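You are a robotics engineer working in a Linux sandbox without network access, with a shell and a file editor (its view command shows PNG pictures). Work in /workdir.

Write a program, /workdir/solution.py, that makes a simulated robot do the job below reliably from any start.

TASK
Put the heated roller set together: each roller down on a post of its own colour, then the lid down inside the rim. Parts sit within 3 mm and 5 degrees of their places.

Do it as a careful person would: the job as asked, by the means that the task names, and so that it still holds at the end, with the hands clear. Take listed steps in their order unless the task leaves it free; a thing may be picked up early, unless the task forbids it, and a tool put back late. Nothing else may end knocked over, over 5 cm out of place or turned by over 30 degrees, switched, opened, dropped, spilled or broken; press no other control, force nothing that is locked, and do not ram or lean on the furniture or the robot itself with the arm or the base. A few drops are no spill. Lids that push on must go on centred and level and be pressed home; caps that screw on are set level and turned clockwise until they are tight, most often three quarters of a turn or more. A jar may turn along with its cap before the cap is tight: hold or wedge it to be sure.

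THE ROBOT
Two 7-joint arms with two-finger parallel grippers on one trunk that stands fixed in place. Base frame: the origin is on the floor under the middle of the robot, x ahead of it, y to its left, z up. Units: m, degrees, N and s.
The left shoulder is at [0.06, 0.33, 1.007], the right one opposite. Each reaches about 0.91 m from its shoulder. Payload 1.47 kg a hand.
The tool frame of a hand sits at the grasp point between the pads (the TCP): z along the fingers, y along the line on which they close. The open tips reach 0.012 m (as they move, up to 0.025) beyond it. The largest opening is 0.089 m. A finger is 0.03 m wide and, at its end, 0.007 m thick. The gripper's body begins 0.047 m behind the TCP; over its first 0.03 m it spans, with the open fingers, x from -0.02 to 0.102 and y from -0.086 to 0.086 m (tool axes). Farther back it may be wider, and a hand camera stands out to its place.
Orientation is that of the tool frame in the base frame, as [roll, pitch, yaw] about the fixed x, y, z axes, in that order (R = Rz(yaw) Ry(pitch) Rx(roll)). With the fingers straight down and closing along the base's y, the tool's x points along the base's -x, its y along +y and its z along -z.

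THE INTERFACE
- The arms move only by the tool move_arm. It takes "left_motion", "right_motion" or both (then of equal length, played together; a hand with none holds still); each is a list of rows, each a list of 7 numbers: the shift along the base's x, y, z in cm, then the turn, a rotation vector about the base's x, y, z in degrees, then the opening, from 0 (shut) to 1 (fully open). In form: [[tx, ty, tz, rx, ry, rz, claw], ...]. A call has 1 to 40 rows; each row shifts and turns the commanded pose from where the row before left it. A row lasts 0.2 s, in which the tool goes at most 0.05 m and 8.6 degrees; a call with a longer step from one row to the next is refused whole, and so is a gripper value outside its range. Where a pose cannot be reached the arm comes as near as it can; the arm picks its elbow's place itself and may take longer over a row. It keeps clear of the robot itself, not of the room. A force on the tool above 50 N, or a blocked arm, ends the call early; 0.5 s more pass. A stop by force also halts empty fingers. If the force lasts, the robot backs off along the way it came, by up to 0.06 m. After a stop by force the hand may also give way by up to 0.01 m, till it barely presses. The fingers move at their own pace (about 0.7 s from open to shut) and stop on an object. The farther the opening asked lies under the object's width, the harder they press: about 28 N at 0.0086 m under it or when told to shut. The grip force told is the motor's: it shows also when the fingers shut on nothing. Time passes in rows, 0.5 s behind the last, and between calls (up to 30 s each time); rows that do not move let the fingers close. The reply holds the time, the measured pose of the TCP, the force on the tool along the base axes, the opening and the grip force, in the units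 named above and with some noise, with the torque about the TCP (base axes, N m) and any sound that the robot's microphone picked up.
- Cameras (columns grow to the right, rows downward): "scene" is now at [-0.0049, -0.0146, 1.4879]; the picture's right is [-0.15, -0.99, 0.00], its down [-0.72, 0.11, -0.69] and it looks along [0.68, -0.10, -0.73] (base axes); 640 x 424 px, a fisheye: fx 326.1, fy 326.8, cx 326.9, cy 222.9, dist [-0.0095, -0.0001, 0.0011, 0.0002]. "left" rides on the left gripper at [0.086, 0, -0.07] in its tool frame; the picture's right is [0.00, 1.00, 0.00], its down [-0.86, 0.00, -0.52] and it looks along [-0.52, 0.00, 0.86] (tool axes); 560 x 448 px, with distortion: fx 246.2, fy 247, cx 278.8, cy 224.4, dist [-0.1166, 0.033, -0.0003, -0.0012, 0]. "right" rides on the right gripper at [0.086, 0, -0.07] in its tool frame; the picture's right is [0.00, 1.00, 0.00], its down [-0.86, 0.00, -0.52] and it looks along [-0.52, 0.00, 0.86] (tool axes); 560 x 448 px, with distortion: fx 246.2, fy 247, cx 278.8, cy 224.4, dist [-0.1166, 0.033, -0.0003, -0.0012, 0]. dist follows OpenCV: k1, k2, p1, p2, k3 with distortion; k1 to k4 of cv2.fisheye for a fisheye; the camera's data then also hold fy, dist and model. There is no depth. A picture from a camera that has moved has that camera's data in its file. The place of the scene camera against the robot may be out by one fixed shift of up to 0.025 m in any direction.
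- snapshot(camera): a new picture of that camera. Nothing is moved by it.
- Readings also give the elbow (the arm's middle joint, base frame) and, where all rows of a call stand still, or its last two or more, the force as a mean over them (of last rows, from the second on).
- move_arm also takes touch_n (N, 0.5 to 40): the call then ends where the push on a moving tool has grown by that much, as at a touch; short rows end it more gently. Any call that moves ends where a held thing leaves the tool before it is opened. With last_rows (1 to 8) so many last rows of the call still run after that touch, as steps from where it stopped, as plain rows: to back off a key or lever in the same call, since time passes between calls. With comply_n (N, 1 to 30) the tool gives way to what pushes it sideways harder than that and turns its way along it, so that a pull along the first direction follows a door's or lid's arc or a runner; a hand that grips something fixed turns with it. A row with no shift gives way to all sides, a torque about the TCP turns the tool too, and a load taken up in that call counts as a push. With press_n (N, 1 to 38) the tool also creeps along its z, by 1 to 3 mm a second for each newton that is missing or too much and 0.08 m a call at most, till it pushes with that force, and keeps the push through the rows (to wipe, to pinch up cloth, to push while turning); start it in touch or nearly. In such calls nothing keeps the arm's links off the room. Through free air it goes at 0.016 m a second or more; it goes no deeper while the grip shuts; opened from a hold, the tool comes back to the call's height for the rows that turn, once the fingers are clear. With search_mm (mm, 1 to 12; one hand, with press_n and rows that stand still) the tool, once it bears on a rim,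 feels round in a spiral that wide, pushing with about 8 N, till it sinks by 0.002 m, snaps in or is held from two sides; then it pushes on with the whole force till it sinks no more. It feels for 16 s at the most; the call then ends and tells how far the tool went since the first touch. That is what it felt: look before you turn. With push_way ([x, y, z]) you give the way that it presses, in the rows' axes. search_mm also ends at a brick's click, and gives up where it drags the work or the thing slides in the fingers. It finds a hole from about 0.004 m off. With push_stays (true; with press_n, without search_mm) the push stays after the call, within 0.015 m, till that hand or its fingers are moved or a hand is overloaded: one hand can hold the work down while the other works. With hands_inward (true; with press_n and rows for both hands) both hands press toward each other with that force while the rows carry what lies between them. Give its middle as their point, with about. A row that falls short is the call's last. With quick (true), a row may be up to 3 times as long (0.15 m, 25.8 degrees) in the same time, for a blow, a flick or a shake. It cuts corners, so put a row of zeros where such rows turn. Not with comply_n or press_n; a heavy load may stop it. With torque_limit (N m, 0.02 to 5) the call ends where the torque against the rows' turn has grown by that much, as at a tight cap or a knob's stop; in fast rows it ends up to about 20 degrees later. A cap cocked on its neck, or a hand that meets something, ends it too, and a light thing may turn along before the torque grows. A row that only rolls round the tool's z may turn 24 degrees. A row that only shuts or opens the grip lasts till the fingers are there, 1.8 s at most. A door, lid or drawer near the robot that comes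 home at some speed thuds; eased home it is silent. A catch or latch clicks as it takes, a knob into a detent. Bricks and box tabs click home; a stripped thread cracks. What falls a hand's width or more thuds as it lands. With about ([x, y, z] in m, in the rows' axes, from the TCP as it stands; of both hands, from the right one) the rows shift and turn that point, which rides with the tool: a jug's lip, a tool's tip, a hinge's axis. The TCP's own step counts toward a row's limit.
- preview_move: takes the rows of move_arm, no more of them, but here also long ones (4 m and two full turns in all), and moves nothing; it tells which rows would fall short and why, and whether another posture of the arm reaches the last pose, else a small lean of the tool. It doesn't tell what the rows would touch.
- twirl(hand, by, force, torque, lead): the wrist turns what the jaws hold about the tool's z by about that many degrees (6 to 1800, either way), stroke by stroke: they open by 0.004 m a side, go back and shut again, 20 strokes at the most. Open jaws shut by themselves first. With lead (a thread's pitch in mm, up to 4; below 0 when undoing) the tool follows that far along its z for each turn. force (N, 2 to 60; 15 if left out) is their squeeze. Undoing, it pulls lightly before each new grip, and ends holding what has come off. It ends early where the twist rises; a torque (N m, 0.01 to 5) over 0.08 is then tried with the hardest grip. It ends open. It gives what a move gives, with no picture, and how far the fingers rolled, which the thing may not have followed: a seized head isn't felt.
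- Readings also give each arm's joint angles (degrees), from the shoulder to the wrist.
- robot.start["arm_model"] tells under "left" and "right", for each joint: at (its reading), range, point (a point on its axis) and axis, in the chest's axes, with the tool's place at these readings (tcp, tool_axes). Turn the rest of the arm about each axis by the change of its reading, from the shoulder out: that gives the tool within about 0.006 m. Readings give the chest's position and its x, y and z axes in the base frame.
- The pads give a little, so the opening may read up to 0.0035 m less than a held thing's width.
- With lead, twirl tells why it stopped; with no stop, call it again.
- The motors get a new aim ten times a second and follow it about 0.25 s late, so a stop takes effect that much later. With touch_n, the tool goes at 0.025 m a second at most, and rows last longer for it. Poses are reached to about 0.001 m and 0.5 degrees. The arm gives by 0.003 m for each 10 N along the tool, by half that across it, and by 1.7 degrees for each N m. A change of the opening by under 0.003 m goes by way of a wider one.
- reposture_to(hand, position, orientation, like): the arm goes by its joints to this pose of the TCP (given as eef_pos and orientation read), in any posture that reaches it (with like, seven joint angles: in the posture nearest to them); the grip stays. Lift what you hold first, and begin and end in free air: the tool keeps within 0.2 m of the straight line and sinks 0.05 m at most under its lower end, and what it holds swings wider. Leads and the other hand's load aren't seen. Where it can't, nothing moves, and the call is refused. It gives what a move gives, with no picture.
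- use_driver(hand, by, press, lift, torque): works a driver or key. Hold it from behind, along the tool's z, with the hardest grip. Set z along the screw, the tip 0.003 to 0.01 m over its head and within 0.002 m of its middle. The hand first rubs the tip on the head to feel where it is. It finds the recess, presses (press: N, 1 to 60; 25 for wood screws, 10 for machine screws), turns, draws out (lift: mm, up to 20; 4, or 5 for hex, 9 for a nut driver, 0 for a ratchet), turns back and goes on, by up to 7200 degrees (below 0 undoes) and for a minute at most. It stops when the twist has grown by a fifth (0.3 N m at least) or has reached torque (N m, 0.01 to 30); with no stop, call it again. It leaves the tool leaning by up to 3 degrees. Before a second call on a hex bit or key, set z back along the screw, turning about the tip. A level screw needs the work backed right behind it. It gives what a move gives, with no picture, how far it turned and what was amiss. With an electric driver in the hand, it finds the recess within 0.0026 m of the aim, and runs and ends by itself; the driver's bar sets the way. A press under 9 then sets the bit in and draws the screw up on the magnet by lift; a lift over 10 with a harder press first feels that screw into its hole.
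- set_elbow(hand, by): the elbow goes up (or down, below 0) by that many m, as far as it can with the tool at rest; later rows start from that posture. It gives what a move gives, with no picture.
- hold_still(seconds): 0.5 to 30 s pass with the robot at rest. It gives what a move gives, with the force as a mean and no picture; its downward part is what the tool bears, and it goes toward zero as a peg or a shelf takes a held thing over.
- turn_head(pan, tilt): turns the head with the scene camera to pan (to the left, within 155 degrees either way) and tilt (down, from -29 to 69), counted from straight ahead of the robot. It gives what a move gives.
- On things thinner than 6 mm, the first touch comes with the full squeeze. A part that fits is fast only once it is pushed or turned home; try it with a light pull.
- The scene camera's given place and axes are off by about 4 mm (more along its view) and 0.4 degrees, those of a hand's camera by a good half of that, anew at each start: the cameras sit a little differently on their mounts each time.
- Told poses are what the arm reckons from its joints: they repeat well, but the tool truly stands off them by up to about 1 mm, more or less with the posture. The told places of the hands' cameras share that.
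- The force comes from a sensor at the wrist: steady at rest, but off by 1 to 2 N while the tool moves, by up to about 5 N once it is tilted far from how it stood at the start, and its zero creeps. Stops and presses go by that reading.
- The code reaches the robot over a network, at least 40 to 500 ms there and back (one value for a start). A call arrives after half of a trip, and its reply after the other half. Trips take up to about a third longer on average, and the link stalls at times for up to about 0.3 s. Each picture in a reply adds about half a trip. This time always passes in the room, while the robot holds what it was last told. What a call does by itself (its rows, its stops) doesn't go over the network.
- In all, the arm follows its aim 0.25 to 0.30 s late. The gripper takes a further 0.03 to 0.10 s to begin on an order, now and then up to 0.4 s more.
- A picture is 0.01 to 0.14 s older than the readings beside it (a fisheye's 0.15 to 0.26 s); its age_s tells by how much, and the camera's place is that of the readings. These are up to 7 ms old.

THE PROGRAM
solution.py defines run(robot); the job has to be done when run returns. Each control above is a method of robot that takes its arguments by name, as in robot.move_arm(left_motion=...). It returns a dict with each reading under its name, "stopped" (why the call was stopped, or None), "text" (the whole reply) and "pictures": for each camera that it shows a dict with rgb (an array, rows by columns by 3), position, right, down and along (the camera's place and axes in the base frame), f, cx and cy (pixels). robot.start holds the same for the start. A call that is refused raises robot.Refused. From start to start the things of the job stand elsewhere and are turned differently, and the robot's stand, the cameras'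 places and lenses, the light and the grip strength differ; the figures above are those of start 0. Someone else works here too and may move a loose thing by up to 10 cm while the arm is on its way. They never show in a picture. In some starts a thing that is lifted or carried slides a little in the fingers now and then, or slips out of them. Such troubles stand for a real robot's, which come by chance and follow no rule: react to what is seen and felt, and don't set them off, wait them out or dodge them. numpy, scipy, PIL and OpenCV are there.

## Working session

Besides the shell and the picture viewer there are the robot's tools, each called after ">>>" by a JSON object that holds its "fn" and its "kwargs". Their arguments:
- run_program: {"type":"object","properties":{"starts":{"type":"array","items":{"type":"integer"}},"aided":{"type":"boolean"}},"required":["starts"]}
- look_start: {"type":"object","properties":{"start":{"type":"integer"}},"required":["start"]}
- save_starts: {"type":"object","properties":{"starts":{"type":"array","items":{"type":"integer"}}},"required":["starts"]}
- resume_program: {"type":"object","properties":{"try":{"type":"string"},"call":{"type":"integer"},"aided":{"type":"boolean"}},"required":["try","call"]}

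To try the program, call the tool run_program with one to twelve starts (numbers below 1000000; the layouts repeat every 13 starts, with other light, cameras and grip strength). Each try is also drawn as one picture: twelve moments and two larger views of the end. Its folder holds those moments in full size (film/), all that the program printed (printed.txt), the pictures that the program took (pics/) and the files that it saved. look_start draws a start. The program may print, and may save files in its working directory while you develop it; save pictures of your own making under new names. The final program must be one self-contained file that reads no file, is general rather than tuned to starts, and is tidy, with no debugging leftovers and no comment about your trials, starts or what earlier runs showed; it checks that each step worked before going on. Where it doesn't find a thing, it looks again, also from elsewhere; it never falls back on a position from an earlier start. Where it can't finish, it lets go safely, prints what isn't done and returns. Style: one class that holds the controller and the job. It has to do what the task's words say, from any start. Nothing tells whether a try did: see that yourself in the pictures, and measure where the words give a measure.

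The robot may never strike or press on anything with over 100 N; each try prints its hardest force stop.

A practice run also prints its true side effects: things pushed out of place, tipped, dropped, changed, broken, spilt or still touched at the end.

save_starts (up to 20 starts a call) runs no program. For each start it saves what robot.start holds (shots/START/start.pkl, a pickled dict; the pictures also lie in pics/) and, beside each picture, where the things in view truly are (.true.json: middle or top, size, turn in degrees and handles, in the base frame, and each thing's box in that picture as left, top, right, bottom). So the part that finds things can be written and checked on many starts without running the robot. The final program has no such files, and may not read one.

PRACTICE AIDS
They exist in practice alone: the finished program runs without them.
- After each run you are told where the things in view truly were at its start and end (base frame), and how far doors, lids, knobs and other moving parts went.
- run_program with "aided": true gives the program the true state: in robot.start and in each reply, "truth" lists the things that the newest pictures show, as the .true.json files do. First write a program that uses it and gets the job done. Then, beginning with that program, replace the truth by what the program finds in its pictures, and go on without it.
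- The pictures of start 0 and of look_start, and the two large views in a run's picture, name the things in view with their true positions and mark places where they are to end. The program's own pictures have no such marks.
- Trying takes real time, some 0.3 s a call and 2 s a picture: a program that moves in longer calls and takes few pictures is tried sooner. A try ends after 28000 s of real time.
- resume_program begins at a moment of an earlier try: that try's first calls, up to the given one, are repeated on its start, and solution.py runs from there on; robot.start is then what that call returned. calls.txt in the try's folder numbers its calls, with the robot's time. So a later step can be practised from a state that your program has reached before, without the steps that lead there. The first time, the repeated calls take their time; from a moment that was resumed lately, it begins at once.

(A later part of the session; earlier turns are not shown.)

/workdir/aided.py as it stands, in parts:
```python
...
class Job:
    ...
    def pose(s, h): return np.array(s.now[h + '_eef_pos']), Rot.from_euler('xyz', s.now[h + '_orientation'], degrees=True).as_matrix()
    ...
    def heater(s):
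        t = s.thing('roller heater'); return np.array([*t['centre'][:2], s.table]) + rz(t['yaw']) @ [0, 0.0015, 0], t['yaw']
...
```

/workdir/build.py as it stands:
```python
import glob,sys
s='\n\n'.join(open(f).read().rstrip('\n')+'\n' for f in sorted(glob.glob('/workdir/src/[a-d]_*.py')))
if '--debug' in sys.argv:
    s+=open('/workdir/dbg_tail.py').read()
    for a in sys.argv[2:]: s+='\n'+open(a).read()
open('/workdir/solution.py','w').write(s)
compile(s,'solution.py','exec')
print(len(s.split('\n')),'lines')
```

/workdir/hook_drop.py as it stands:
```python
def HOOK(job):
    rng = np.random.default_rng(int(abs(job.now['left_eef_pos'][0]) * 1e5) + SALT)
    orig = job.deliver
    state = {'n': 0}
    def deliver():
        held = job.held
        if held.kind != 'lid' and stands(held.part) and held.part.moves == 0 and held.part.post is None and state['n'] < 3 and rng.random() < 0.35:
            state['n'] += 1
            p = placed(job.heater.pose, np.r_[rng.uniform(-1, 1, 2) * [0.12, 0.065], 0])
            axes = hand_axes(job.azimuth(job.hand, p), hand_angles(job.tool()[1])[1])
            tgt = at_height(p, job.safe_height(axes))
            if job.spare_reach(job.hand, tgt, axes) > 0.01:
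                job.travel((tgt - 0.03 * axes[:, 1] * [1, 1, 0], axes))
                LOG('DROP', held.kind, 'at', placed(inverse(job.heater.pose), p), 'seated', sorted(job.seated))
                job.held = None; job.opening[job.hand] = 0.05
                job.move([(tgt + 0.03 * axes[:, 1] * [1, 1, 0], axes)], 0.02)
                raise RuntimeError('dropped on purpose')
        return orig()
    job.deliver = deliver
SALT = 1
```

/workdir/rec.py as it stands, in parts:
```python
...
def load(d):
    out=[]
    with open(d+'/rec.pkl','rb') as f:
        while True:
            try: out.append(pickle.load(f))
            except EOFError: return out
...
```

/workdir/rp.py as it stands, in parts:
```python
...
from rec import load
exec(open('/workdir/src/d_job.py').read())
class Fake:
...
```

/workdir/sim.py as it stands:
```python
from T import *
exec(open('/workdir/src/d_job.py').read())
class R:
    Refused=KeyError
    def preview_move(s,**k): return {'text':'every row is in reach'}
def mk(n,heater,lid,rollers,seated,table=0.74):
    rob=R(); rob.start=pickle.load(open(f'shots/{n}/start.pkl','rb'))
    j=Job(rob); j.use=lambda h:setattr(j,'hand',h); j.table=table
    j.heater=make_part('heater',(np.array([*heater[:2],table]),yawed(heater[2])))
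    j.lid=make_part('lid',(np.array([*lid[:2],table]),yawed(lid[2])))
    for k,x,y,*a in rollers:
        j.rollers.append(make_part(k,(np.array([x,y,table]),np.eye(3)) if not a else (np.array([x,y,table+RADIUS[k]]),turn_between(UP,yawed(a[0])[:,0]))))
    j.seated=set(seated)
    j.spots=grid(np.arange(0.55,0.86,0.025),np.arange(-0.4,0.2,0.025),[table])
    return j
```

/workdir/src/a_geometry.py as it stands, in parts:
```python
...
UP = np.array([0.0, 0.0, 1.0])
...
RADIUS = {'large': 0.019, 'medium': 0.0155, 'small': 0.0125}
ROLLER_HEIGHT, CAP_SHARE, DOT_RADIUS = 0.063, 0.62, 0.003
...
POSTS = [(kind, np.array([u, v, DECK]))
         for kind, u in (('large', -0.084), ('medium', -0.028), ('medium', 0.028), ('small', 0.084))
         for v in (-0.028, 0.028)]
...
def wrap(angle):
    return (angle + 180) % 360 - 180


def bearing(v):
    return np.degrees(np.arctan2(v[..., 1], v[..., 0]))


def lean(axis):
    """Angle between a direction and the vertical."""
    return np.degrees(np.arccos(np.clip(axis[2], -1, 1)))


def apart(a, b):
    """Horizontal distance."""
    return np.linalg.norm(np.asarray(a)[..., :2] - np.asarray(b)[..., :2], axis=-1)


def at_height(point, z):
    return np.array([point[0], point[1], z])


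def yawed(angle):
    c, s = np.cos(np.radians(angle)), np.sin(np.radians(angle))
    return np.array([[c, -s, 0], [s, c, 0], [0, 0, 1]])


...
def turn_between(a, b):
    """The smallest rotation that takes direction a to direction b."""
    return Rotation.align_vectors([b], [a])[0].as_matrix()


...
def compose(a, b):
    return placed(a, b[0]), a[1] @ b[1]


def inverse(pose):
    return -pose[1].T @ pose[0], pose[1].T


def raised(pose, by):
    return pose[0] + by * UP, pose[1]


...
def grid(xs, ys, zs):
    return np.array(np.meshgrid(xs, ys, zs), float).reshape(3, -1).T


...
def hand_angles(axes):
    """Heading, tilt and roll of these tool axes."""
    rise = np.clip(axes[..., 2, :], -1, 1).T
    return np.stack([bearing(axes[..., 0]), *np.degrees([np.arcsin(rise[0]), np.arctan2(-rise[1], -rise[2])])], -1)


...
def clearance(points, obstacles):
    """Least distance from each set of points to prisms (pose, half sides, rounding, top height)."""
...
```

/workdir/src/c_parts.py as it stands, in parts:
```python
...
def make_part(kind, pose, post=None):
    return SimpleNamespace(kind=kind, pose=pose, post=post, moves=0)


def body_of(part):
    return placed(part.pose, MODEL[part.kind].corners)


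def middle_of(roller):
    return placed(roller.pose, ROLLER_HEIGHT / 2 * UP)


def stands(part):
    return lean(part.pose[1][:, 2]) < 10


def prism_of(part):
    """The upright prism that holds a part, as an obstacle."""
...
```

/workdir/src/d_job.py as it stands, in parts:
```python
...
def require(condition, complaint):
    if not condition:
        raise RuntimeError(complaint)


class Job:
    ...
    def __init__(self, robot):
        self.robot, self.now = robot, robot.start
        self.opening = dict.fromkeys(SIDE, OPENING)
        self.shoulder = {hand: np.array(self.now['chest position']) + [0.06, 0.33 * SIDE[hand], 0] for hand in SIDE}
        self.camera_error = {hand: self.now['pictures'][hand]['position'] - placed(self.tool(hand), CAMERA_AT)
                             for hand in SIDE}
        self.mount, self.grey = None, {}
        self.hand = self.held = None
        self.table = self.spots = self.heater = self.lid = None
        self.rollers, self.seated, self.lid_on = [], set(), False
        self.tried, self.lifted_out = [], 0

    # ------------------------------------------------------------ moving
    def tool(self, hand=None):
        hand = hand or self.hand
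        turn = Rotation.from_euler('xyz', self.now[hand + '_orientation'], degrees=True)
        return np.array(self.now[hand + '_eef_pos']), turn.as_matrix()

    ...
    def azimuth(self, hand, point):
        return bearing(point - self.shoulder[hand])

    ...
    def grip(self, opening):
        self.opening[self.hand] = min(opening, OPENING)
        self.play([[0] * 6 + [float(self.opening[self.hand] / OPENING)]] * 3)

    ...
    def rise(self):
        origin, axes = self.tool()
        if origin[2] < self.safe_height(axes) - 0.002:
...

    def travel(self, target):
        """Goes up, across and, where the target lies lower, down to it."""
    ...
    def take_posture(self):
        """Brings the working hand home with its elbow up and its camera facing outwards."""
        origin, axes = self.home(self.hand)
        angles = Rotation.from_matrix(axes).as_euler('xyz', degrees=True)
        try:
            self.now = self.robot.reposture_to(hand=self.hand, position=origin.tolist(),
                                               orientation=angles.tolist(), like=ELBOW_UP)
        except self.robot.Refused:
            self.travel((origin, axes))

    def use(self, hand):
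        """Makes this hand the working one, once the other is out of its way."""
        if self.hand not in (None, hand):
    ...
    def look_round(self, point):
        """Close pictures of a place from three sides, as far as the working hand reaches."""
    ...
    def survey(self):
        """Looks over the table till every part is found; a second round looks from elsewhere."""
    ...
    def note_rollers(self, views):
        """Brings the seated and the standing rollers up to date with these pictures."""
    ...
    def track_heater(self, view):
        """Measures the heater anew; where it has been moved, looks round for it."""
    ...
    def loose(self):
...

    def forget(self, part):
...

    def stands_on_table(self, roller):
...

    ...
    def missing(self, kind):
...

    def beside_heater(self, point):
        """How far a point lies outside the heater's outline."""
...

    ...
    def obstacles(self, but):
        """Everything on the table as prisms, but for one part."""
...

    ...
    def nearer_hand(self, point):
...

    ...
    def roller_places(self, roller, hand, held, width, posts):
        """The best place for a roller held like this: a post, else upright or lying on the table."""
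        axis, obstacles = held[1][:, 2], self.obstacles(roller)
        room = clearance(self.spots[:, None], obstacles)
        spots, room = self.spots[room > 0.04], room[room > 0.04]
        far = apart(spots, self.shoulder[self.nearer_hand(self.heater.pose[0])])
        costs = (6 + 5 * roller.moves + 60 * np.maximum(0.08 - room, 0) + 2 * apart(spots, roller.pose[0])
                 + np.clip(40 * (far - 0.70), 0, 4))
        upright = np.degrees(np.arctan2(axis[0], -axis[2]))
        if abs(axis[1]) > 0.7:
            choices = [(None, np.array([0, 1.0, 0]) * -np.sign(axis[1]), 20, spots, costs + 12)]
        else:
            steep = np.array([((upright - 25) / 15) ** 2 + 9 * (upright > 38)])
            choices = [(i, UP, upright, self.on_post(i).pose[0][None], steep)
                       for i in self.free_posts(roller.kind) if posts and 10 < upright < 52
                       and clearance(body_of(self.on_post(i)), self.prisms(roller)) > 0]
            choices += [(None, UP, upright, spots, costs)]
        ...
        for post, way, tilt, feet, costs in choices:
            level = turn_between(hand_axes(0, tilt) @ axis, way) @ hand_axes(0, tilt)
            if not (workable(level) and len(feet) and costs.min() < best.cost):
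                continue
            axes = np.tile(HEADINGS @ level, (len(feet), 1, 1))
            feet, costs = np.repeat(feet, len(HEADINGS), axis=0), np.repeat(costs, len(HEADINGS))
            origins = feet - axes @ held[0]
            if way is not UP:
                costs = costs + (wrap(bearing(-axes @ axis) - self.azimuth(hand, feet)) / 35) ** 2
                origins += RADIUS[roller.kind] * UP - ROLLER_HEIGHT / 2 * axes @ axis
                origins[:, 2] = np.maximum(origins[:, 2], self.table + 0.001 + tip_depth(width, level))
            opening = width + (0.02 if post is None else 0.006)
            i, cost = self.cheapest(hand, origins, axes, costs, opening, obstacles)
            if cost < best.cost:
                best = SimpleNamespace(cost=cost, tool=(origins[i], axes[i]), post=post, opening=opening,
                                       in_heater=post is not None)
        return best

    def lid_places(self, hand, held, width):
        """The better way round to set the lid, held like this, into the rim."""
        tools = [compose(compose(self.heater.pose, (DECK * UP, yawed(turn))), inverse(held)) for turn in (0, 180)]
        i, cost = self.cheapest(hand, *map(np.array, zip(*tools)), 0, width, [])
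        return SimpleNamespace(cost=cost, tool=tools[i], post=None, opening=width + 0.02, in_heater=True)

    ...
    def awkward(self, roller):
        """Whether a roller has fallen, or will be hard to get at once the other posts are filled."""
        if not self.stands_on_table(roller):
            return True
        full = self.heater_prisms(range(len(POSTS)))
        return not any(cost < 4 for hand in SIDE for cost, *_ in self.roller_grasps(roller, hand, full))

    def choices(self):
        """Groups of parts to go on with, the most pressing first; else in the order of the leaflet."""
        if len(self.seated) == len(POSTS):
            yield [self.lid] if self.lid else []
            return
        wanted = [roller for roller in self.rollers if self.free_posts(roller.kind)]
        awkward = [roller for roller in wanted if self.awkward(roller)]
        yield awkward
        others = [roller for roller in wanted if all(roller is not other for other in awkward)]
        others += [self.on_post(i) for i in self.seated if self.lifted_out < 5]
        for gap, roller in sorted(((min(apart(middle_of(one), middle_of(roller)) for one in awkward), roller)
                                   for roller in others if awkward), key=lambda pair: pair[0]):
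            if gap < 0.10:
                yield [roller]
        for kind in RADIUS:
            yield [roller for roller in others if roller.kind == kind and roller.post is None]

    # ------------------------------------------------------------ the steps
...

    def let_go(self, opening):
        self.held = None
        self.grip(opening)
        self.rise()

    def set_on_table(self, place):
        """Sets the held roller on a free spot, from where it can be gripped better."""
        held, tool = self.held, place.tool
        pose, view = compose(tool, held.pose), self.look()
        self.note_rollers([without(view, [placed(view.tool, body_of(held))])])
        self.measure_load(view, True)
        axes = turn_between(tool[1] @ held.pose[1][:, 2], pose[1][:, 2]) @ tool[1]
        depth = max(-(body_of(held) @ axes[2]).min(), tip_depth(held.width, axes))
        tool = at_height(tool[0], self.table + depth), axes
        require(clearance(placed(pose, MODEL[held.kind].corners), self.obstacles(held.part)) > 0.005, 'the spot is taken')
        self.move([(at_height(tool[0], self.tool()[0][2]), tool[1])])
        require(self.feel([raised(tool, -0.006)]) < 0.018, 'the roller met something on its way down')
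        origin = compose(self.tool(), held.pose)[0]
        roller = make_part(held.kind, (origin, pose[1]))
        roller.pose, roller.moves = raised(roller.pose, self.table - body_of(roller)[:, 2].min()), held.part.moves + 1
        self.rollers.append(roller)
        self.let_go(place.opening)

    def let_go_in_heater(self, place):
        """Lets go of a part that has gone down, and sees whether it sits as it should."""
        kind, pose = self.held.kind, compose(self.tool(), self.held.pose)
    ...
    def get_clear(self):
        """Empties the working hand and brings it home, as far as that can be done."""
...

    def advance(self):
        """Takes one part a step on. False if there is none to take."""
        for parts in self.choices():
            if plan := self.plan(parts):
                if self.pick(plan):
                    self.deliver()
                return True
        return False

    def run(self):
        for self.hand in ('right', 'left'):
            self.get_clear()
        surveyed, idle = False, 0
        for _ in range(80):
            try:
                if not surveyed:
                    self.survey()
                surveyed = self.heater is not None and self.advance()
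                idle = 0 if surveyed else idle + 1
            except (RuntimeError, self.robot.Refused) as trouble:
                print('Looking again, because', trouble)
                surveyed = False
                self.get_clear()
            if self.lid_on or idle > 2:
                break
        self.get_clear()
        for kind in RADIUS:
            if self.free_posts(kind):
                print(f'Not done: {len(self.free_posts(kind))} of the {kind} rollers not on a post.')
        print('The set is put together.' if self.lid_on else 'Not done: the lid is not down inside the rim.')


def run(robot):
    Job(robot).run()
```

```bash
cd /workdir && grep "^plan\|RAISED\|DROP" runs/011_start7/log.txt | grep -v "None$" | sed 's/  */ /g' | cut -c1-250 | head -48
```

```text
plan [2.1s] large [ 0.5333 -0.2432 0.741 ] ax[0. 0. 1.] yaw0.0 right cost=0.0 grasp=[ 0.5333 -0.2432 0.797 ] [ 7.5 25. -0. ] open=0.062 post=0 place=[ 0.6447 -0.3405 0.8392] [ 0. 25. -0.]
DROP large at [0.0102 0.058 0. ] seated []
plan [4.5s] small [ 0.7197 -0.1556 0.7528] ax[-0.166 0.986 -0. ] yaw-70.2 right cost=24.1 grasp=[ 0.7199 -0.1236 0.7639] [ 9.6 7.5 -0. ] open=0.087 post=None place=[ 0.6697 -0.1654 0.7655] [82.5 20. -0. ]
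plan [4.6s] small [ 0.7008 -0.1723 0.7534] ax[-0.991 0.131 -0. ] yaw82.5 right cost=24.8 grasp=[ 0.6497 -0.1656 0.7705] [-7.5 15. 0. ] open=0.049 post=None place=[ 0.6499 -0.1737 0.7706] [15. 15. 0.]
plan [6.3s] large [ 0.8317 -0.2202 0.7606] ax[-0.094 0.996 -0. ] yaw-12.3 right cost=26.7 grasp=[ 0.8202 -0.1709 0.7772] [-88.5 9.2 22.8] open=0.062 post=None place=[ 0.5262 -0.4136 0.7779] [-15. 10. 0.]
plan [5.6s] large [ 0.575 -0.4224 0.7598] ax[-0.991 0.131 -0. ] yaw-97.5 right cost=17.1 grasp=[ 0.5248 -0.4157 0.7687] [-7.5 55. 0. ] open=0.062 post=None place=[ 0.5505 -0.2122 0.7916] [ 45. -35. 0.]
pick RAISED RuntimeError('the large roller is not where it was')
plan [6.1s] large [ 0.5721 -0.4454 0.76 ] ax[-0.989 0.148 0. ] yaw169.6 right cost=12.6 grasp=[ 0.5223 -0.4379 0.7687] [-8.5 55. 0. ] open=0.062 post=None place=[ 0.5529 -0.2173 0.7914] [ 7.5 -35. 0. ]
plan [2.7s] small [ 0.6995 -0.1609 0.753 ] ax[-0.966 -0.258 0. ] yaw-166.6 right cost=19.7 grasp=[ 0.6495 -0.1742 0.7705] [15. 15. 0.] open=0.049 post=None place=[ 0.6498 -0.1737 0.771 ] [15. 15. -0.]
plan [2.6s] small [ 0.6999 -0.1602 0.7535] ax[-0.966 -0.259 0. ] yaw-75.0 right cost=25.2 grasp=[ 0.6545 -0.1723 0.7675] [15. 0. 0.] open=0.049 post=None place=[ 0.6543 -0.1725 0.7675] [15. 0. 0.]
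plan [3.2s] small [ 0.6987 -0.1604 0.7535] ax[-0.966 -0.259 -0. ] yaw-75.0 right cost=31.5 grasp=[ 0.6571 -0.1741 0.772 ] [16.3 -9.9 7.6] open=0.049 post=None place=[ 0.6572 -0.1701 0.7722] [ 7.5 -10. -0. ]
plan [2.6s] small [ 0.7006 -0.1632 0.7534] ax[-0.991 -0.131 0. ] yaw-82.5 right cost=36.2 grasp=[ 0.6545 -0.1693 0.7715] [ 7.5 25. 0. ] open=0.049 post=None place=[ 0.6544 -0.1704 0.7716] [ 7.5 25. -0. ]
plan [2.8s] small [ 0.7009 -0.1564 0.753 ] ax[-0.991 -0.133 0. ] yaw-82.3 right cost=36.9 grasp=[ 0.6546 -0.1627 0.7715] [ 7.7 25. 0. ] open=0.049 post=None place=[ 0.6543 -0.1705 0.772 ] [ 7.5 25. 0. ]
plan [2.5s] small [ 0.7004 -0.1637 0.7534] ax[-0.991 -0.131 0. ] yaw-82.5 right cost=42.8 grasp=[ 0.651 -0.1702 0.7697] [ 7.5 10. 0. ] open=0.049 post=None place=[ 0.6515 -0.1732 0.7698] [15. 10. 0.]
pick RAISED RuntimeError('the small roller is not where it was')
plan [2.8s] small [ 0.702 -0.1747 0.7531] ax[-0.993 -0.12 0. ] yaw-173.9 right cost=22.1 grasp=[ 0.6558 -0.1803 0.7715] [ 6.9 25. 0. ] open=0.049 post=None place=[ 0.6543 -0.1704 0.7719] [ 7.5 25. -0. ]
plan [3.8s] small [ 0.7002 -0.1643 0.7535] ax[-0.991 -0.131 -0. ] yaw-82.5 right cost=27.8 grasp=[ 0.6508 -0.1708 0.7697] [ 7.5 10. 0. ] open=0.049 post=None place=[ 0.6515 -0.1732 0.7697] [15. 10. -0.]
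plan [2.7s] small [ 0.6995 -0.1601 0.7535] ax[-0.966 -0.259 0. ] yaw-75.0 right cost=33.2 grasp=[ 0.6541 -0.1723 0.7675] [15. 0. 0.] open=0.049 post=None place=[ 0.6543 -0.1725 0.7675] [15. 0. 0.]
plan [3.9s] small [ 0.6998 -0.1611 0.7535] ax[-0.966 -0.259 -0. ] yaw-75.0 right cost=38.8 grasp=[ 0.6807 -0.1662 0.7717] [15. 35. 0.] open=0.049 post=None place=[ 0.6806 -0.1654 0.7717] [15. 35. 0.]
plan [2.6s] small [ 0.7002 -0.1601 0.7535] ax[-0.966 -0.259 -0. ] yaw-75.0 right cost=44.3 grasp=[ 0.6706 -0.1713 0.7653] [105. 15. -0.] open=0.087 post=None place=[ 0.6687 -0.1726 0.7651] [82.5 20. -0. ]
plan [2.1s] small [ 0.7005 -0.1722 0.7534] ax[-0.991 0.131 -0. ] yaw82.5 right cost=45.3 grasp=[ 0.6539 -0.1661 0.7675] [-7.5 0. 0. ] open=0.049 post=None place=[ 0.6543 -0.1725 0.7675] [15. 0. -0.]
plan [3.3s] small [ 0.6987 -0.161 0.7534] ax[-0.966 -0.259 0. ] yaw105.0 right cost=54.4 grasp=[ 0.6679 -0.1678 0.7639] [-75. 7.5 0. ] open=0.087 post=None place=[ 0.6667 -0.1659 0.7651] [-45. 20. 0.]
pick RAISED RuntimeError('the small roller is not where it was')
plan [3.2s] small [ 0.6968 -0.1522 0.7529] ax[-0.967 -0.254 -0. ] yaw15.8 left cost=24.7 grasp=[ 0.6455 -0.1629 0.7728] [16.7 14.9 -7.8] open=0.049 post=None place=[0.55 0.0895 0.7736] [-22.5 15. 0. ]
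plan [4.8s] small [0.5981 0.0689 0.7534] ax[-0.924 0.383 0. ] yaw67.5 left cost=19.0 grasp=[0.542 0.0922 0.7693] [-22.5 55. 0. ] open=0.049 post=None place=[0.5714 0.0657 0.8018] [-82.5 -35. 0. ]
plan [3.7s] large [ 0.5425 -0.2197 0.741 ] ax[0. 0. 1.] yaw0.0 right cost=0.5 grasp=[ 0.5425 -0.2197 0.797 ] [15. 25. -0.] open=0.062 post=0 place=[ 0.6449 -0.3404 0.8392] [ 0. 25. -0.]
DROP large at [-0.1019 -0.0219 -0. ] seated []
plan [15.7s] large [ 0.6222 -0.3108 0.7878] ax[0.248 0.005 0.969] yaw-0.2 right cost=3.1 grasp=[ 0.6361 -0.3105 0.842 ] [77.5 22.3 15.4] open=0.062 post=0 place=[ 0.6446 -0.3405 0.8389] [ 0. 25. -0.]
plan [2.2s] large [ 0.6608 -0.0545 0.741 ] ax[0. 0. 1.] yaw0.0 right cost=1.9 grasp=[ 0.6608 -0.0545 0.797 ] [52.5 15. -0. ] open=0.062 post=1 place=[ 0.6435 -0.2849 0.8385] [60. 15. -0.]
plan [7.7s] medium [0.6411 0.0126 0.741 ] ax[0. 0. 1.] yaw0.0 right cost=0.4 grasp=[0.6411 0.0126 0.797 ] [30. 25. -0.] open=0.055 post=4 place=[ 0.757 -0.3375 0.839 ] [ 0. 25. -0.]
DROP medium at [ 0.0823 -0.0457 0. ] seated [0, 1]
plan [0.8s] medium [ 0.8131 -0.3356 0.7825] ax[-0.005 0.003 1. ] yaw-0.3 right cost=1.2 grasp=[ 0.8128 -0.3354 0.8385] [-31.7 25.3 0. ] open=0.055 post=4 place=[ 0.7568 -0.3375 0.8387] [ 0. 25. -0.]
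plan [2.6s] medium [ 0.5655 -0.1355 0.741 ] ax[0. 0. 1.] yaw0.0 right cost=0.5 grasp=[ 0.5655 -0.1355 0.797 ] [22.5 25. -0. ] open=0.055 post=2 place=[ 0.7009 -0.339 0.8388] [ 0. 25. -0.]
plan [1.9s] medium [0.5319 0.0041 0.741 ] ax[0. 0. 1.] yaw0.0 right cost=0.9 grasp=[0.5319 0.0041 0.797 ] [37.5 25. -0. ] open=0.055 post=5 place=[ 0.7552 -0.2815 0.8386] [ 0. 25. -0.]
plan [0.8s] medium [ 0.7409 -0.1075 0.741 ] ax[0. 0. 1.] yaw0.0 right cost=0.9 grasp=[ 0.7409 -0.1075 0.797 ] [15. 25. -0.] open=0.055 post=5 place=[ 0.7554 -0.2815 0.8385] [ 0. 25. -0.]
plan [2.3s] small [0.5728 0.0841 0.741 ] ax[0. 0. 1.] yaw0.0 right cost=1.4 grasp=[0.5728 0.0841 0.797 ] [37.5 25. -0. ] open=0.049 post=6 place=[ 0.8125 -0.3362 0.8386] [ 0. 25. -0.]
plan [1.0s] small [0.7046 0.1133 0.741 ] ax[0. 0. 1.] yaw0.0 right cost=1.5 grasp=[0.7046 0.1133 0.797 ] [37.5 30. -0. ] open=0.049 post=7 place=[ 0.8109 -0.2802 0.8383] [ 7.5 30. -0. ]
plan [0.1s] lid [ 0.7004 -0.548 0.7405] ax[0. 0. 1.] yaw-24.3 right cost=0.1 grasp=[ 0.7004 -0.548 0.85 ] [-24.3 20. -0. ] open=0.046 post=None place=[ 0.7282 -0.3101 0.8921] [ 1.3 20. 0. ]
```

```bash
cd /workdir && grep "^plan\|RAISED\|DROP" runs/011_start10/log.txt | grep -v "None$" | sed 's/  */ /g' | cut -c1-250 | head -48
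```

```text
plan [2.5s] large [0.7139 0.0824 0.7388] ax[0. 0. 1.] yaw0.0 right cost=0.0 grasp=[0.7139 0.0824 0.7948] [30. 25. -0.] open=0.062 post=1 place=[ 0.7939 -0.3562 0.8369] [ 0. 25. -0.]
pick RAISED RuntimeError('the fingers did not close on the large roller')
plan [2.5s] large [ 0.6189 -0.1296 0.7388] ax[0. 0. 1.] yaw0.0 right cost=0.5 grasp=[ 0.6189 -0.1296 0.7948] [22.5 25. -0. ] open=0.062 post=1 place=[ 0.794 -0.3562 0.8368] [ 0. 25. -0.]
DROP large at [0.0789 0.0157 0. ] seated []
plan [10.8s] large [ 0.6468 -0.2996 0.8002] ax[ 0.088 -0.996 0.001] yaw5.0 right cost=30.9 grasp=[ 0.6431 -0.316 0.8193] [ 95. -0.1 -15. ] open=0.050 post=None place=[ 0.6647 -0.1476 0.7775] [15. 0. -0.]
plan [4.5s] large [ 0.681 -0.1434 0.7578] ax[-0.966 -0.259 -0. ] yaw-75.0 right cost=19.3 grasp=[ 0.6535 -0.1507 0.7665] [15. 55. 0.] open=0.062 post=None place=[ 0.5584 -0.1778 0.7672] [ -7.5 -35. -0. ]
pick RAISED RuntimeError('the large roller is not where it was')
plan [7.7s] large [ 0.6988 -0.209 0.7574] ax[-0.968 -0.253 0. ] yaw-175.0 left cost=23.8 grasp=[ 0.666 -0.2082 0.7643] [-75.4 52.5 -0. ] open=0.087 post=None place=[0.6247 0.0773 0.7684] [-90. 20. 0.]
plan [4.9s] large [0.6561 0.0729 0.7577] ax[-1. 0. -0.] yaw90.0 left cost=24.3 grasp=[0.6066 0.0729 0.7672] [-0. 15. 0.] open=0.062 post=None place=[0.6081 0.0803 0.7672] [-22.5 15. 0. ]
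plan [8.4s] large [0.6526 0.062 0.7577] ax[-0.924 0.383 -0. ] yaw67.5 right cost=26.9 grasp=[0.6108 0.0813 0.7717] [161.8 -29.7 8.6] open=0.062 post=None place=[ 0.7107 -0.1766 0.7849] [ 0. 60. -0.]
plan [3.8s] large [0.658 0.0658 0.7579] ax[-0.909 0.417 0. ] yaw65.3 right cost=25.1 grasp=[0.6087 0.0905 0.7718] [159.6 -29.7 8.6] open=0.062 post=None place=[ 0.6368 -0.157 0.7939] [22.5 60. -0. ]
plan [2.2s] large [ 0.6496 -0.1489 0.7388] ax[-0. -0. 1.] yaw-17.6 right cost=0.0 grasp=[ 0.6496 -0.1489 0.7948] [19. 25. -0.] open=0.062 post=1 place=[ 0.794 -0.3559 0.8368] [ 0. 25. -0.]
plan [1.4s] large [0.7686 0.0518 0.7388] ax[0. 0. 1.] yaw0.0 right cost=2.4 grasp=[0.7686 0.0518 0.7948] [30. 30. -0.] open=0.062 post=0 place=[ 0.7976 -0.3001 0.8371] [60. 30. -0.]
plan [5.2s] medium [ 0.7219 -0.0848 0.7388] ax[0. 0. 1.] yaw0.0 right cost=0.5 grasp=[ 0.7219 -0.0848 0.7948] [22.5 25. -0. ] open=0.055 post=5 place=[ 0.6822 -0.3491 0.8372] [ 0. 25. -0.]
plan [2.8s] medium [ 0.5422 -0.0986 0.7388] ax[0. 0. 1.] yaw0.0 right cost=0.5 grasp=[ 0.5422 -0.0986 0.7948] [22.5 25. -0. ] open=0.055 post=3 place=[ 0.7379 -0.3522 0.8378] [ 0. 25. -0.]
DROP medium at [ 0.0389 -0.0174 0. ] seated [0, 1, 5]
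plan [5.6s] medium [ 0.6641 -0.2764 0.7808] ax[-0. 0.012 1. ] yaw-90.4 right cost=2.1 grasp=[ 0.6641 -0.2758 0.8368] [-12.9 25.2 -0.7] open=0.055 post=3 place=[ 0.7382 -0.352 0.8368] [-0. 25. 0.]
DROP medium at [ 0.0218 -0.0143 0. ] seated [0, 1, 5]
plan [2.2s] medium [ 0.7557 -0.2663 0.8022] ax[-0.902 -0.417 -0.11 ] yaw-80.1 right cost=22.8 grasp=[ 0.7059 -0.2922 0.8161] [25.4 1.3 7.5] open=0.055 post=None place=[ 0.6778 -0.1575 0.7744] [15. -5. 0.]
plan [3.1s] medium [ 0.731 -0.1432 0.7543] ax[-0.966 -0.259 0. ] yaw-75.0 right cost=17.9 grasp=[ 0.6866 -0.1551 0.7669] [15. 55. 0.] open=0.055 post=None place=[ 0.5597 -0.169 0.7848] [ 37.5 -35. -0. ]
plan [3.0s] medium [ 0.5508 -0.176 0.7388] ax[0. 0. 1.] yaw-22.1 right cost=0.5 grasp=[ 0.5508 -0.176 0.7948] [15.1 25. -0. ] open=0.055 post=3 place=[ 0.7381 -0.3518 0.8368] [ 0. 25. -0.]
pick RAISED RuntimeError('a roller is not where it was')
plan [1.8s] medium [ 0.5503 -0.1763 0.801 ] ax[-0. -0. -1.] yaw3.4 right cost=22.7 grasp=[ 0.545 -0.1778 0.7669] [15.4 55. -0. ] open=0.055 post=None place=[ 0.5472 -0.1773 0.7681] [ 15. -35. -0.]
plan [3.3s] medium [ 0.5797 -0.1668 0.7542] ax[-0.966 -0.259 -0. ] yaw-75.0 right cost=16.6 grasp=[ 0.5256 -0.1813 0.7669] [15. 55. 0.] open=0.055 post=None place=[ 0.5597 -0.1689 0.7948] [ 37.5 -35. -0. ]
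pick RAISED RuntimeError('the medium roller is not where it was')
plan [4.2s] medium [ 0.5872 -0.1649 0.7539] ax[-0.971 -0.237 -0. ] yaw77.2 left cost=14.5 grasp=[ 0.533 -0.1782 0.7691] [-166.3 -30. -0. ] open=0.055 post=None place=[ 0.5639 -0.1408 0.7946] [-45. 60. -0.]
plan [2.9s] medium [ 0.5993 -0.1527 0.7388] ax[-0. 0. 1.] yaw-44.9 right cost=1.0 grasp=[ 0.5993 -0.1527 0.7948] [14.6 25. -0. ] open=0.055 post=3 place=[ 0.7382 -0.3519 0.837 ] [-0. 25. 0.]
plan [1.1s] medium [ 0.8256 -0.1106 0.7388] ax[0. 0. 1.] yaw0.0 right cost=1.1 grasp=[ 0.8256 -0.1106 0.7948] [15. 30. -0.] open=0.055 post=2 place=[ 0.7414 -0.2965 0.8369] [ 0. 30. -0.]
plan [0.5s] medium [0.896 0.124 0.7388] ax[0. 0. 1.] yaw0.0 left cost=9.0 grasp=[0.8913 0.1253 0.7997] [-15. 45. -0.] open=0.055 post=None place=[0.6202 0.0753 0.7997] [-22.5 45. -0. ]
plan [1.8s] medium [0.6247 0.0744 0.7388] ax[ 0. -0. 1.] yaw-7.6 right cost=1.4 grasp=[0.6247 0.0744 0.7948] [33.7 25. -0. ] open=0.055 post=4 place=[ 0.6859 -0.2923 0.8373] [ 0. 25. -0.]
plan [2.7s] small [0.5331 0.0444 0.7388] ax[0. 0. 1.] yaw0.0 right cost=1.4 grasp=[0.5331 0.0444 0.7948] [37.5 25. -0. ] open=0.049 post=7 place=[ 0.6262 -0.3448 0.8377] [ 0. 25. -0.]
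plan [1.9s] small [ 0.6203 -0.0247 0.7388] ax[0. 0. 1.] yaw0.0 right cost=1.4 grasp=[ 0.6203 -0.0247 0.7948] [30. 25. -0.] open=0.049 post=6 place=[ 0.63 -0.2884 0.8374] [ 7.5 25. -0. ]
plan [0.1s] lid [ 0.6362 -0.5808 0.7389] ax[-0. -0. 1.] yaw-74.7 right cost=0.8 grasp=[ 0.6362 -0.5808 0.8484] [-74.7 20. 0. ] open=0.046 post=None place=[ 0.7122 -0.322 0.891 ] [-3.9 19.9 -0.1]
```

```bash
cd /workdir && cp -r src src_v2 && python - <<'E'
import re
p='src/d_job.py'; s=open(p).read()
def rep(a,b,cnt=1):
    global s
    assert s.count(a)==cnt,(a,s.count(a))
    s=s.replace(a,b)
rep("""        self.tried, self.lifted_out = [], 0
""","""        self.up_to_date, self.tried, self.used_spots, self.lifted_out = False, [], [], 0
""")
rep("""            self.travel((origin, axes))

    def use(""","""            self.travel((origin, axes))
        require(not self.now['stopped'], f"the arm was stopped: {self.now['stopped']}")

    def use(""")
rep("""        costs = (6 + 5 * roller.moves + 60 * np.maximum(0.08 - room, 0) + 2 * apart(spots, roller.pose[0])
                 + np.clip(40 * (far - 0.70), 0, 4))
""","""        used = sum(apart(spots, spot) < 0.05 for spot in self.used_spots + [middle_of(roller)])
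        costs = (6 + 5 * roller.moves + 60 * np.maximum(0.08 - room, 0) + 2 * apart(spots, roller.pose[0])
                 + np.clip(40 * (far - 0.70), 0, 4) + 2 * used)
""")
rep("""                costs = costs + (wrap(bearing(-axes @ axis) - self.azimuth(hand, feet)) / 35) ** 2
""","""                costs = costs + self.standing_up_costs(roller, hand, feet, axes @ axis)
""")
rep("""    def lid_places(""","""    def standing_up_costs(self, roller, hand, middles, caps):
        \"\"\"A roller is laid with its cap towards the arm and room there for the hand that will stand it up.\"\"\"
        staying = [part for part in self.loose() if part is not roller and (part is self.lid or not stands(part))]
        lane = middles[:, None] + caps[:, None] * np.arange(-0.03, 0.16, 0.06)[:, None]
        room = clearance(lane, [prism_of(part) for part in [self.heater, *staying]])
        return (wrap(bearing(-caps) - self.azimuth(hand, middles)) / 35) ** 2 + 150 * np.maximum(0.085 - room, 0)

    def lid_places(""")
rep("""        \"\"\"Whether a roller has fallen, or will be hard to get at once the other posts are filled.\"\"\"
        if not self.stands_on_table(roller):
            return True
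""","""        \"\"\"Whether a roller has fallen onto the heater, or will be hard to get at once the posts are filled.\"\"\"
        if self.beside_heater(middle_of(roller)) < 0.01:
            return True
""")
rep("""        \"\"\"Groups of parts to go on with, the most pressing first; else in the order of the leaflet.\"\"\"
""","""        \"\"\"Groups of parts to go on with, in the order in which they are tried.

        First come the awkward rollers and what blocks them, then the standing ones in the order of
        the leaflet, then those that have fallen over, for which there is more room by then.
        \"\"\"
""")
rep("""            yield [roller for roller in others if roller.kind == kind and roller.post is None]
""","""            yield [roller for roller in others if roller.kind == kind and roller.post is None and stands(roller)]
        yield [roller for roller in others if not stands(roller)]
""")
rep("""        self.rollers.append(roller)
        self.let_go(place.opening)
""","""        self.rollers.append(roller)
        self.used_spots.append(middle_of(roller))
        self.up_to_date = stands(roller)
        self.let_go(held.width + 0.006, place.opening)
""")
rep("""    def let_go(self, opening):
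        self.held = None
        self.grip(opening)
        self.rise()
""","""    def let_go(self, *openings):
        \"\"\"Opens the fingers in these stages, so that the part comes to rest between them, and rises.\"\"\"
        self.held = None
        for opening in openings:
            self.grip(opening)
        self.rise()
""")
rep("""    def advance(self):
        \"\"\"Takes one part a step on. False if there is none to take.\"\"\"
""","""    def count_seated(self):
        \"\"\"Makes sure, before the lid goes on, that every post has its roller.\"\"\"
        self.use(self.nearer_hand(self.heater.pose[0]))
        views = self.look_round(self.heater.pose[0])
        self.track_heater(views[-1])
        self.seated = set()
        self.note_rollers(views)
        require(len(self.seated) == len(POSTS), 'not every roller is seen on its post')

    def advance(self):
        \"\"\"Takes one part a step on. False if there is none to take.\"\"\"
        if len(self.seated) == len(POSTS) and self.lid and self.beside_heater(self.lid.pose[0]) > 0.06 \\
                and stands(self.lid):
            self.count_seated()
""")
rep("""        surveyed, idle = False, 0
        for _ in range(80):
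            try:
                if not surveyed:
                    self.survey()
                surveyed = self.heater is not None and self.advance()
                idle = 0 if surveyed else idle + 1
            except (RuntimeError, self.robot.Refused) as trouble:
                print('Looking again, because', trouble)
                surveyed = False
                self.get_clear()
""","""        idle = 0
        for _ in range(80):
            try:
                if not self.up_to_date:
                    self.survey()
                    self.up_to_date = True
                if self.heater and self.advance():
                    idle = 0
                else:
                    self.up_to_date, idle = False, idle + 1
            except (RuntimeError, self.robot.Refused) as trouble:
                print('Looking again, because', trouble)
                self.up_to_date = False
                self.get_clear()
""")
open(p,'w').write(s)
E
cat T.py t13.py; ls shots/0 shots/0/pics; python - <<'E'
import json
d=json.load(open('/workdir/shots/0/pics/000_scene.true.json'))
print(type(d)); 
for t in (d if isinstance(d,list) else d.get('things',d)): print(str(t)[:260])
E
```

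```text
import glob,pickle,time,sys
exec(''.join(open(f).read() for f in sorted(glob.glob('/workdir/src/[a-c]_*.py'))))
np.set_printoptions(precision=2,suppress=True,linewidth=200)
class Run:
    def __init__(s,d):
        s.d=d; s.files=sorted(glob.glob(d+'/s[0-9]*.pkl')); s.grey={}; s.mount={'left':np.zeros(6),'right':np.zeros(6)}
        try: s.mount,s.table,s.grey=pickle.load(open(d+'/cal.pk','rb'))
        except Exception: pass
    def view(s,f):
        d=pickle.load(open(f,'rb')); h=d['hand']; n=d['now']; p=d['pictures'][h]
        if h not in s.grey: s.grey[h]=grey_of(p['rgb'])
        tool=(np.array(n[h+'_eef_pos']),Rotation.from_euler('xyz',n[h+'_orientation'],degrees=True).as_matrix())
        v=make_view(dict(p,position=placed(tool,[.0858,0,-.0704])),h,tool,n[h+'_width'],s.grey[h])
        v.pose=nudged(v.told,s.mount[h]); v.truth=d.get('truth'); v.raw=p['rgb']; v.f=f; v.width=n[h+'_width']; return v
    def views(s,tag): return [s.view(f) for f in s.files if f.endswith('_'+tag+'.pkl')]
from sim import *
def show(p):
    if not p: print('no plan'); return
    print(p.part.kind,p.part.pose[0],p.part.post,p.hand,round(p.cost,1),hand_angles(p.tool[1]),placed(inverse(p.part.pose),p.tool[0])*1000,round(p.opening,3),'->',p.place.post,p.place.tool[0],hand_angles(p.place.tool[1]))
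for seated in ([],[0,2,3,4,6,7]):
    j=mk(11,(0.735,-0.1507,-90),(0.7058,-0.436,79),[('medium',0.8862,-0.0871),('large',0.7159,0.0079,3),('small',0.6,0.1)],seated)
    for r in j.rollers:
        t=time.time(); print(j.awkward(r),end=' '); show(j.plan([r])); print(time.time()-t)
shots/0:
pics
start.pkl

shots/0/pics:
000_left.json
000_left.png
000_left.true.json
000_right.json
000_right.png
000_right.true.json
000_scene.json
000_scene.png
000_scene.true.json
<class 'dict'>
{'name': 'roller heater', 'centre': [0.715, -0.224, 0.785], 'size': [0.25, 0.143, 0.09], 'yaw': -78.0, 'tilt': 0, 'foot_top_z': [0.74, 0.83], 'box': [315, 185, 403, 240]}
{'name': 'large roller', 'centre': [0.729, -0.021, 0.771], 'size': [0.038, 0.038, 0.063], 'yaw': -5.0, 'tilt': 0, 'foot_top_z': [0.74, 0.803], 'box': [288, 203, 302, 224]}
{'name': 'large roller', 'centre': [0.737, 0.184, 0.771], 'size': [0.038, 0.038, 0.063], 'yaw': -75.0, 'tilt': 0, 'foot_top_z': [0.74, 0.803], 'box': [223, 210, 239, 229]}
{'name': 'medium roller', 'centre': [0.536, 0.121, 0.771], 'size': [0.031, 0.031, 0.063], 'yaw': 137.0, 'tilt': 0, 'foot_top_z': [0.74, 0.803], 'box': [242, 257, 257, 280]}
{'name': 'medium roller', 'centre': [0.559, -0.066, 0.771], 'size': [0.031, 0.031, 0.063], 'yaw': 157.0, 'tilt': 0, 'foot_top_z': [0.74, 0.803], 'box': [311, 243, 323, 265]}
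{'name': 'medium roller', 'centre': [0.655, 0.168, 0.771], 'size': [0.031, 0.031, 0.063], 'yaw': 79.0, 'tilt': 0, 'foot_top_z': [0.74, 0.803], 'box': [228, 227, 242, 249]}
{'name': 'medium roller', 'centre': [0.61, 0.037, 0.771], 'size': [0.031, 0.031, 0.063], 'yaw': 63.0, 'tilt': 0, 'foot_top_z': [0.74, 0.803], 'box': [272, 233, 285, 255]}
{'name': 'small roller', 'centre': [0.885, 0.068, 0.771], 'size': [0.025, 0.025, 0.063], 'yaw': -153.0, 'tilt': 0, 'foot_top_z': [0.74, 0.803], 'box': [261, 176, 271, 194]}
{'name': 'small roller', 'centre': [0.615, -0.411, 0.771], 'size': [0.025, 0.025, 0.063], 'yaw': -160.0, 'tilt': 0, 'foot_top_z': [0.74, 0.803]}
{'name': 'heater lid', 'centre': [0.674, -0.545, 0.789], 'size': [0.23, 0.118, 0.098], 'yaw': 21.0, 'tilt': 0, 'foot_top_z': [0.74, 0.838], 'box': [431, 175, 491, 244]}
```

```bash
cd /workdir && cat > t15.py <<'E'
# symbolic run of the planner on layouts with fallen rollers
from sim import *
import json,os
def layout(n):
    T=[]
    for f in glob.glob(f'shots/{n}/pics/*.true.json'):
        d=json.load(open(f))
        for t in d.get('things',d):
            if not any(np.linalg.norm(np.array(t['centre'])-o['centre'])<0.004 for o in T): T.append(t)
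    H=[t for t in T if t['name']=='roller heater'][0]; L=[t for t in T if t['name']=='heater lid'][0]
    return (*H['centre'][:2],H['yaw']),(*L['centre'][:2],L['yaw']),[(t['name'].split()[0],*t['centre'][:2]) for t in T if t['name'].endswith(' roller')]
def scenario(n,seed,verbose=False):
    rng=np.random.default_rng(seed); H,L,Rs=layout(n)
    j=mk(n,H,L,Rs,[]); j.hand='right'
    corners=np.vstack([body_of(p) for p in [j.heater,*j.loose()]]); low,high=corners.min(0)+0.03,corners.max(0)-0.03
    j.spots=grid(np.arange(low[0],high[0],0.025),np.arange(low[1],high[1],0.025),[j.table])
    steps=[]; drops=0
    for it in range(45):
        plan=None
        for parts in j.choices():
            plan=j.plan(parts)
            if plan: break
        if not plan: return 'STUCK',steps,j
        p=plan.part; j.tried.append((plan.hand,plan.tool))
        if p.kind=='lid': return 'ok',steps,j
        held=compose(inverse(plan.tool),p.pose); j.forget(p); pose=compose(plan.place.tool,held)
        if verbose: print(p.kind,middle_of(p),'lean',round(lean(p.pose[1][:,2])),plan.hand,round(plan.cost,1),hand_angles(plan.tool[1]),'->',plan.place.post,pose[0],round(lean(pose[1][:,2])),hand_angles(plan.place.tool[1]))
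        if drops<3 and rng.random()<0.3:
            drops+=1
            for _ in range(500):
                f=rng.choice([0,rng.random(),1]); c=middle_of(p)*(1-f)+f*plan.place.tool[0]+rng.normal(size=3)*(0.03+0.04*f)
                ax=yawed(rng.uniform(0,360))[:,0]
                r=make_part(p.kind,(at_height(c,j.table+RADIUS[p.kind])-ROLLER_HEIGHT/2*ax,turn_between(UP,ax)))
                if clearance(np.vstack([body_of(r),(body_of(r)+middle_of(r))/2]),j.obstacles(r))>0.0005 and 0.49<c[0]<0.91: break
            j.rollers.append(r); steps.append('D')
            if verbose: print('   drop',middle_of(r),ax,j.beside_heater(middle_of(r)))
        elif plan.place.post is not None: j.seated.add(plan.place.post); steps.append('P')
        else:
            r=make_part(p.kind,pose); r.pose=raised(r.pose,j.table-body_of(r)[:,2].min()); r.moves=p.moves+1 if stands(r) else 0
            j.rollers.append(r); j.used_spots.append(middle_of(r)); steps.append(('u' if stands(r) else 'l') if p.post is None else 'O')
        if sum(j.missing(k) for k in RADIUS)>0 and not j.rollers: return 'ok(short)',steps,j
    return 'LOOP',steps,j
if __name__=='__main__':
    if sys.argv[1]=='v': print(scenario(int(sys.argv[2]),int(sys.argv[3]),True)[:2])
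    else:
        for seed in range(int(sys.argv[1]),int(sys.argv[2])):
            t=time.time(); r,steps,j=scenario(seed%13,seed); print(seed%13,seed,r,''.join(steps),round(time.time()-t),flush=True)
E
export OMP_NUM_THREADS=1 OPENBLAS_NUM_THREADS=1; (timeout 560 python t15.py 0 13 > o1.txt 2>&1 &) ; timeout 560 python t15.py 13 26 > o2.txt 2>&1; sleep 5; cat o1.txt o2.txt
```

```text
0 0 ok PDPPPDPDuPuPuP 60
1 1 ok PPDDPDPPuPuPuP 68
2 2 ok DuPPPPPPPluP 58
3 3 ok DDDlPPPPPuPuPuP 70
4 4 ok PPPDPPPPuP 44
5 5 ok PPPDPDPPDuPuP 37
6 6 ok PPPPPPPP 20
7 7 ok PPPDPDPPuDuPluP 32
8 8 ok PPPPPPPP 16
9 9 ok PDDlPPPDPPuPuPluP 52
10 10 STUCK PDPPPDPPuDuP 30
11 11 ok DlDPDPPPPuPuPuP 59
0 13 ok PPPDPPPDuPlDuP 55
1 14 ok PPPPPPPP 33
2 15 ok PuPDPPDPPluDuPluP 71
3 16 ok PPDPDPDPuPuPluP 63
4 17 ok PDPDPPPPDuPluP 62
5 18 ok PPDDDPPPuPuPluP 45
6 19 ok PPDPPPPPuP 24
7 20 ok DPDPPPDPuPluPluP 47
8 21 ok PPPDPPPDDluPuP 34
9 22 ok PDPDPPPPuPDluP 32
10 23 ok PPDPPuDPDuPuPluP 50
```

```bash
cd /workdir && export OMP_NUM_THREADS=1 OPENBLAS_NUM_THREADS=1; (python t15.py v 10 10 > o1.txt 2>&1 &) ; python t15.py v 7 20 > o2.txt 2>&1; sleep 3; cat o1.txt o2.txt; python -c "
from t15 import *
for n in range(13): H,L,R=layout(n); print(n,H,L,len(R))"
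```

```text
large [0.71 0.08 0.77] lean 0 right 0.0 [30. 25. -0.] -> 1 [ 0.79 -0.35  0.78] 0 [ 0. 25. -0.]
large [ 0.62 -0.13  0.77] lean 0 right 2.0 [22.5 30.  -0. ] -> 0 [ 0.8  -0.3   0.78] 0 [60. 30. -0.]
   drop [ 0.61 -0.15  0.76] [-0.89 -0.46  0.  ] 0.09321128806895965
medium [ 0.72 -0.08  0.77] lean 0 right 0.5 [22.5 25.  -0. ] -> 5 [ 0.68 -0.35  0.78] 0 [ 0. 25. -0.]
medium [ 0.54 -0.1   0.77] lean 0 right 0.5 [22.5 25.  -0. ] -> 3 [ 0.74 -0.35  0.78] 0 [ 0. 25. -0.]
medium [ 0.83 -0.11  0.77] lean 0 right 1.1 [15. 30. -0.] -> 2 [ 0.74 -0.29  0.78] 0 [ 0. 30. -0.]
medium [0.9  0.12 0.77] lean 0 left 9.0 [-15.  45.  -0.] -> None [0.63 0.07 0.74] 0 [-22.5  45.   -0. ]
   drop [0.91 0.09 0.76] [-0.35  0.94  0.  ] 0.3627383607666425
small [0.53 0.04 0.77] lean 0 right 1.9 [37.5 25.  -0. ] -> 7 [ 0.63 -0.34  0.78] 0 [ 0. 25. -0.]
small [ 0.62 -0.02  0.77] lean 0 right 1.4 [30. 25. -0.] -> 6 [ 0.63 -0.29  0.78] 0 [ 7.5 25.  -0. ]
large [ 0.61 -0.15  0.76] lean 90 right 10.9 [27.27 55.    0.  ] -> None [ 0.55 -0.18  0.74] 0 [  0. -35.   0.]
large [ 0.55 -0.18  0.77] lean 0 right 2.9 [15. 20. -0.] -> 0 [ 0.8  -0.3   0.78] 0 [37.5 20.   0. ]
   drop [ 0.58 -0.16  0.76] [0. 1. 0.] 0.08861023693404395
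large [ 0.58 -0.16  0.76] lean 90 right 11.2 [ 89.92 -30.     0.  ] -> None [ 0.63 -0.13  0.74] 0 [22.5 60.   0. ]
large [ 0.63 -0.13  0.77] lean 0 right 3.6 [23.05 15.   -0.  ] -> 0 [ 0.8  -0.3   0.78] 0 [ 0. 15. -0.]
('STUCK', ['P', 'D', 'P', 'P', 'P', 'D', 'P', 'P', 'u', 'D', 'u', 'P'])
large [ 0.53 -0.24  0.77] lean 0 right 0.0 [ 7.5 25.  -0. ] -> 0 [ 0.64 -0.34  0.78] 0 [ 0. 25. -0.]
   drop [ 0.5  -0.22  0.76] [-0.13  0.99  0.  ] 0.10443659479120808
large [ 0.66 -0.05  0.77] lean 0 right 0.3 [60. 25. -0.] -> 0 [ 0.64 -0.34  0.78] 0 [ 0. 25. -0.]
medium [0.64 0.01 0.77] lean 0 right 0.4 [30. 25. -0.] -> 4 [ 0.76 -0.34  0.78] 0 [ 0. 25. -0.]
   drop [ 0.67 -0.    0.76] [0.85 0.53 0.  ] 0.24080162668935018
medium [ 0.57 -0.14  0.77] lean 0 right 0.5 [22.5 25.  -0. ] -> 4 [ 0.76 -0.34  0.78] 0 [ 0. 25. -0.]
medium [0.53 0.   0.77] lean 0 right 0.5 [37.5 25.  -0. ] -> 2 [ 0.7  -0.34  0.78] 0 [ 0. 25. -0.]
medium [ 0.74 -0.13  0.77] lean 0 right 1.0 [37.5 25.  -0. ] -> 5 [ 0.76 -0.28  0.78] 0 [ 0. 25. -0.]
small [ 0.73 -0.19  0.77] lean 0 right 1.4 [ 7.5 25.  -0. ] -> 6 [ 0.81 -0.34  0.78] 0 [ 0. 25. -0.]
   drop [ 0.73 -0.19  0.75] [-0.34 -0.94  0.  ] 0.057811475738722556
small [0.7  0.11 0.77] lean 0 right 1.5 [37.5 25.  -0. ] -> 6 [ 0.81 -0.34  0.78] 0 [ 0. 25. -0.]
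large [ 0.5  -0.22  0.76] lean 90 right 11.7 [ 97.38 -30.    -0.  ] -> None [ 0.55 -0.17  0.74] 0 [15. 60. -0.]
large [ 0.55 -0.17  0.77] lean 0 right 1.6 [17.37 25.   -0.  ] -> 1 [ 0.64 -0.29  0.78] 0 [67.5 25.  -0. ]
small [ 0.73 -0.19  0.75] lean 90 right 21.1 [70.69  4.96 -7.53] -> None [ 0.75 -0.11  0.75] 90 [15.  5.  0.]
small [ 0.72 -0.12  0.75] lean 90 right 13.3 [15. 55.  0.] -> None [ 0.55 -0.12  0.74] 0 [ 60. -35.  -0.]
small [ 0.55 -0.12  0.77] lean 0 right 1.4 [22.41 25.   -0.  ] -> 7 [ 0.81 -0.28  0.78] 0 [-0. 25.  0.]
medium [ 0.67 -0.    0.76] lean 90 left 22.4 [-57.93  15.     0.  ] -> None [ 0.64 -0.07  0.76] 90 [30. 20. -0.]
medium [ 0.62 -0.04  0.76] lean 90 left 12.5 [-60.  55.   0.] -> None [0.55 0.08 0.74] 0 [ 15. -35.   0.]
medium [0.55 0.08 0.77] lean 0 right 1.4 [38.03 25.   -0.  ] -> 3 [ 0.7  -0.28  0.78] 0 [ 0. 25. -0.]
('ok', ['D', 'P', 'D', 'P', 'P', 'P', 'D', 'P', 'u', 'P', 'l', 'u', 'P', 'l', 'u', 'P'])
0 (0.715, -0.224, -78.0) (0.674, -0.545, 21.0) 8
1 (0.706, -0.196, -83.0) (0.652, -0.488, 171.0) 8
2 (0.654, -0.25, 70.0) (0.732, -0.551, 11.0) 8
3 (0.715, -0.361, 163.0) (0.663, -0.628, 41.0) 8
4 (0.682, -0.2, -90.0) (0.614, -0.484, 84.0) 8
5 (0.678, -0.205, -4.0) (0.651, -0.45, -135.0) 8
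6 (0.69, -0.189, -14.0) (0.676, -0.468, -72.0) 8
7 (0.728, -0.312, 1.0) (0.701, -0.547, 156.0) 8
8 (0.619, -0.067, 7.0) (0.708, -0.393, -66.0) 8
9 (0.67, -0.192, 177.0) (0.64, -0.392, -157.0) 8
10 (0.712, -0.32, 176.0) (0.636, -0.58, 105.0) 8
11 (0.732, -0.15, -90.0) (0.706, -0.435, -101.0) 8
12 (0.735, -0.143, 91.0) (0.693, -0.426, -110.0) 8
```

```bash
cd /workdir && sed -i 's/^SALT = .*/SALT = 1/' hook_drop.py && python build.py --debug hook_drop.py && python -m pyflakes solution.py 2>&1 | head
```

```text
1540 lines
python3.13: No module named pyflakes
```

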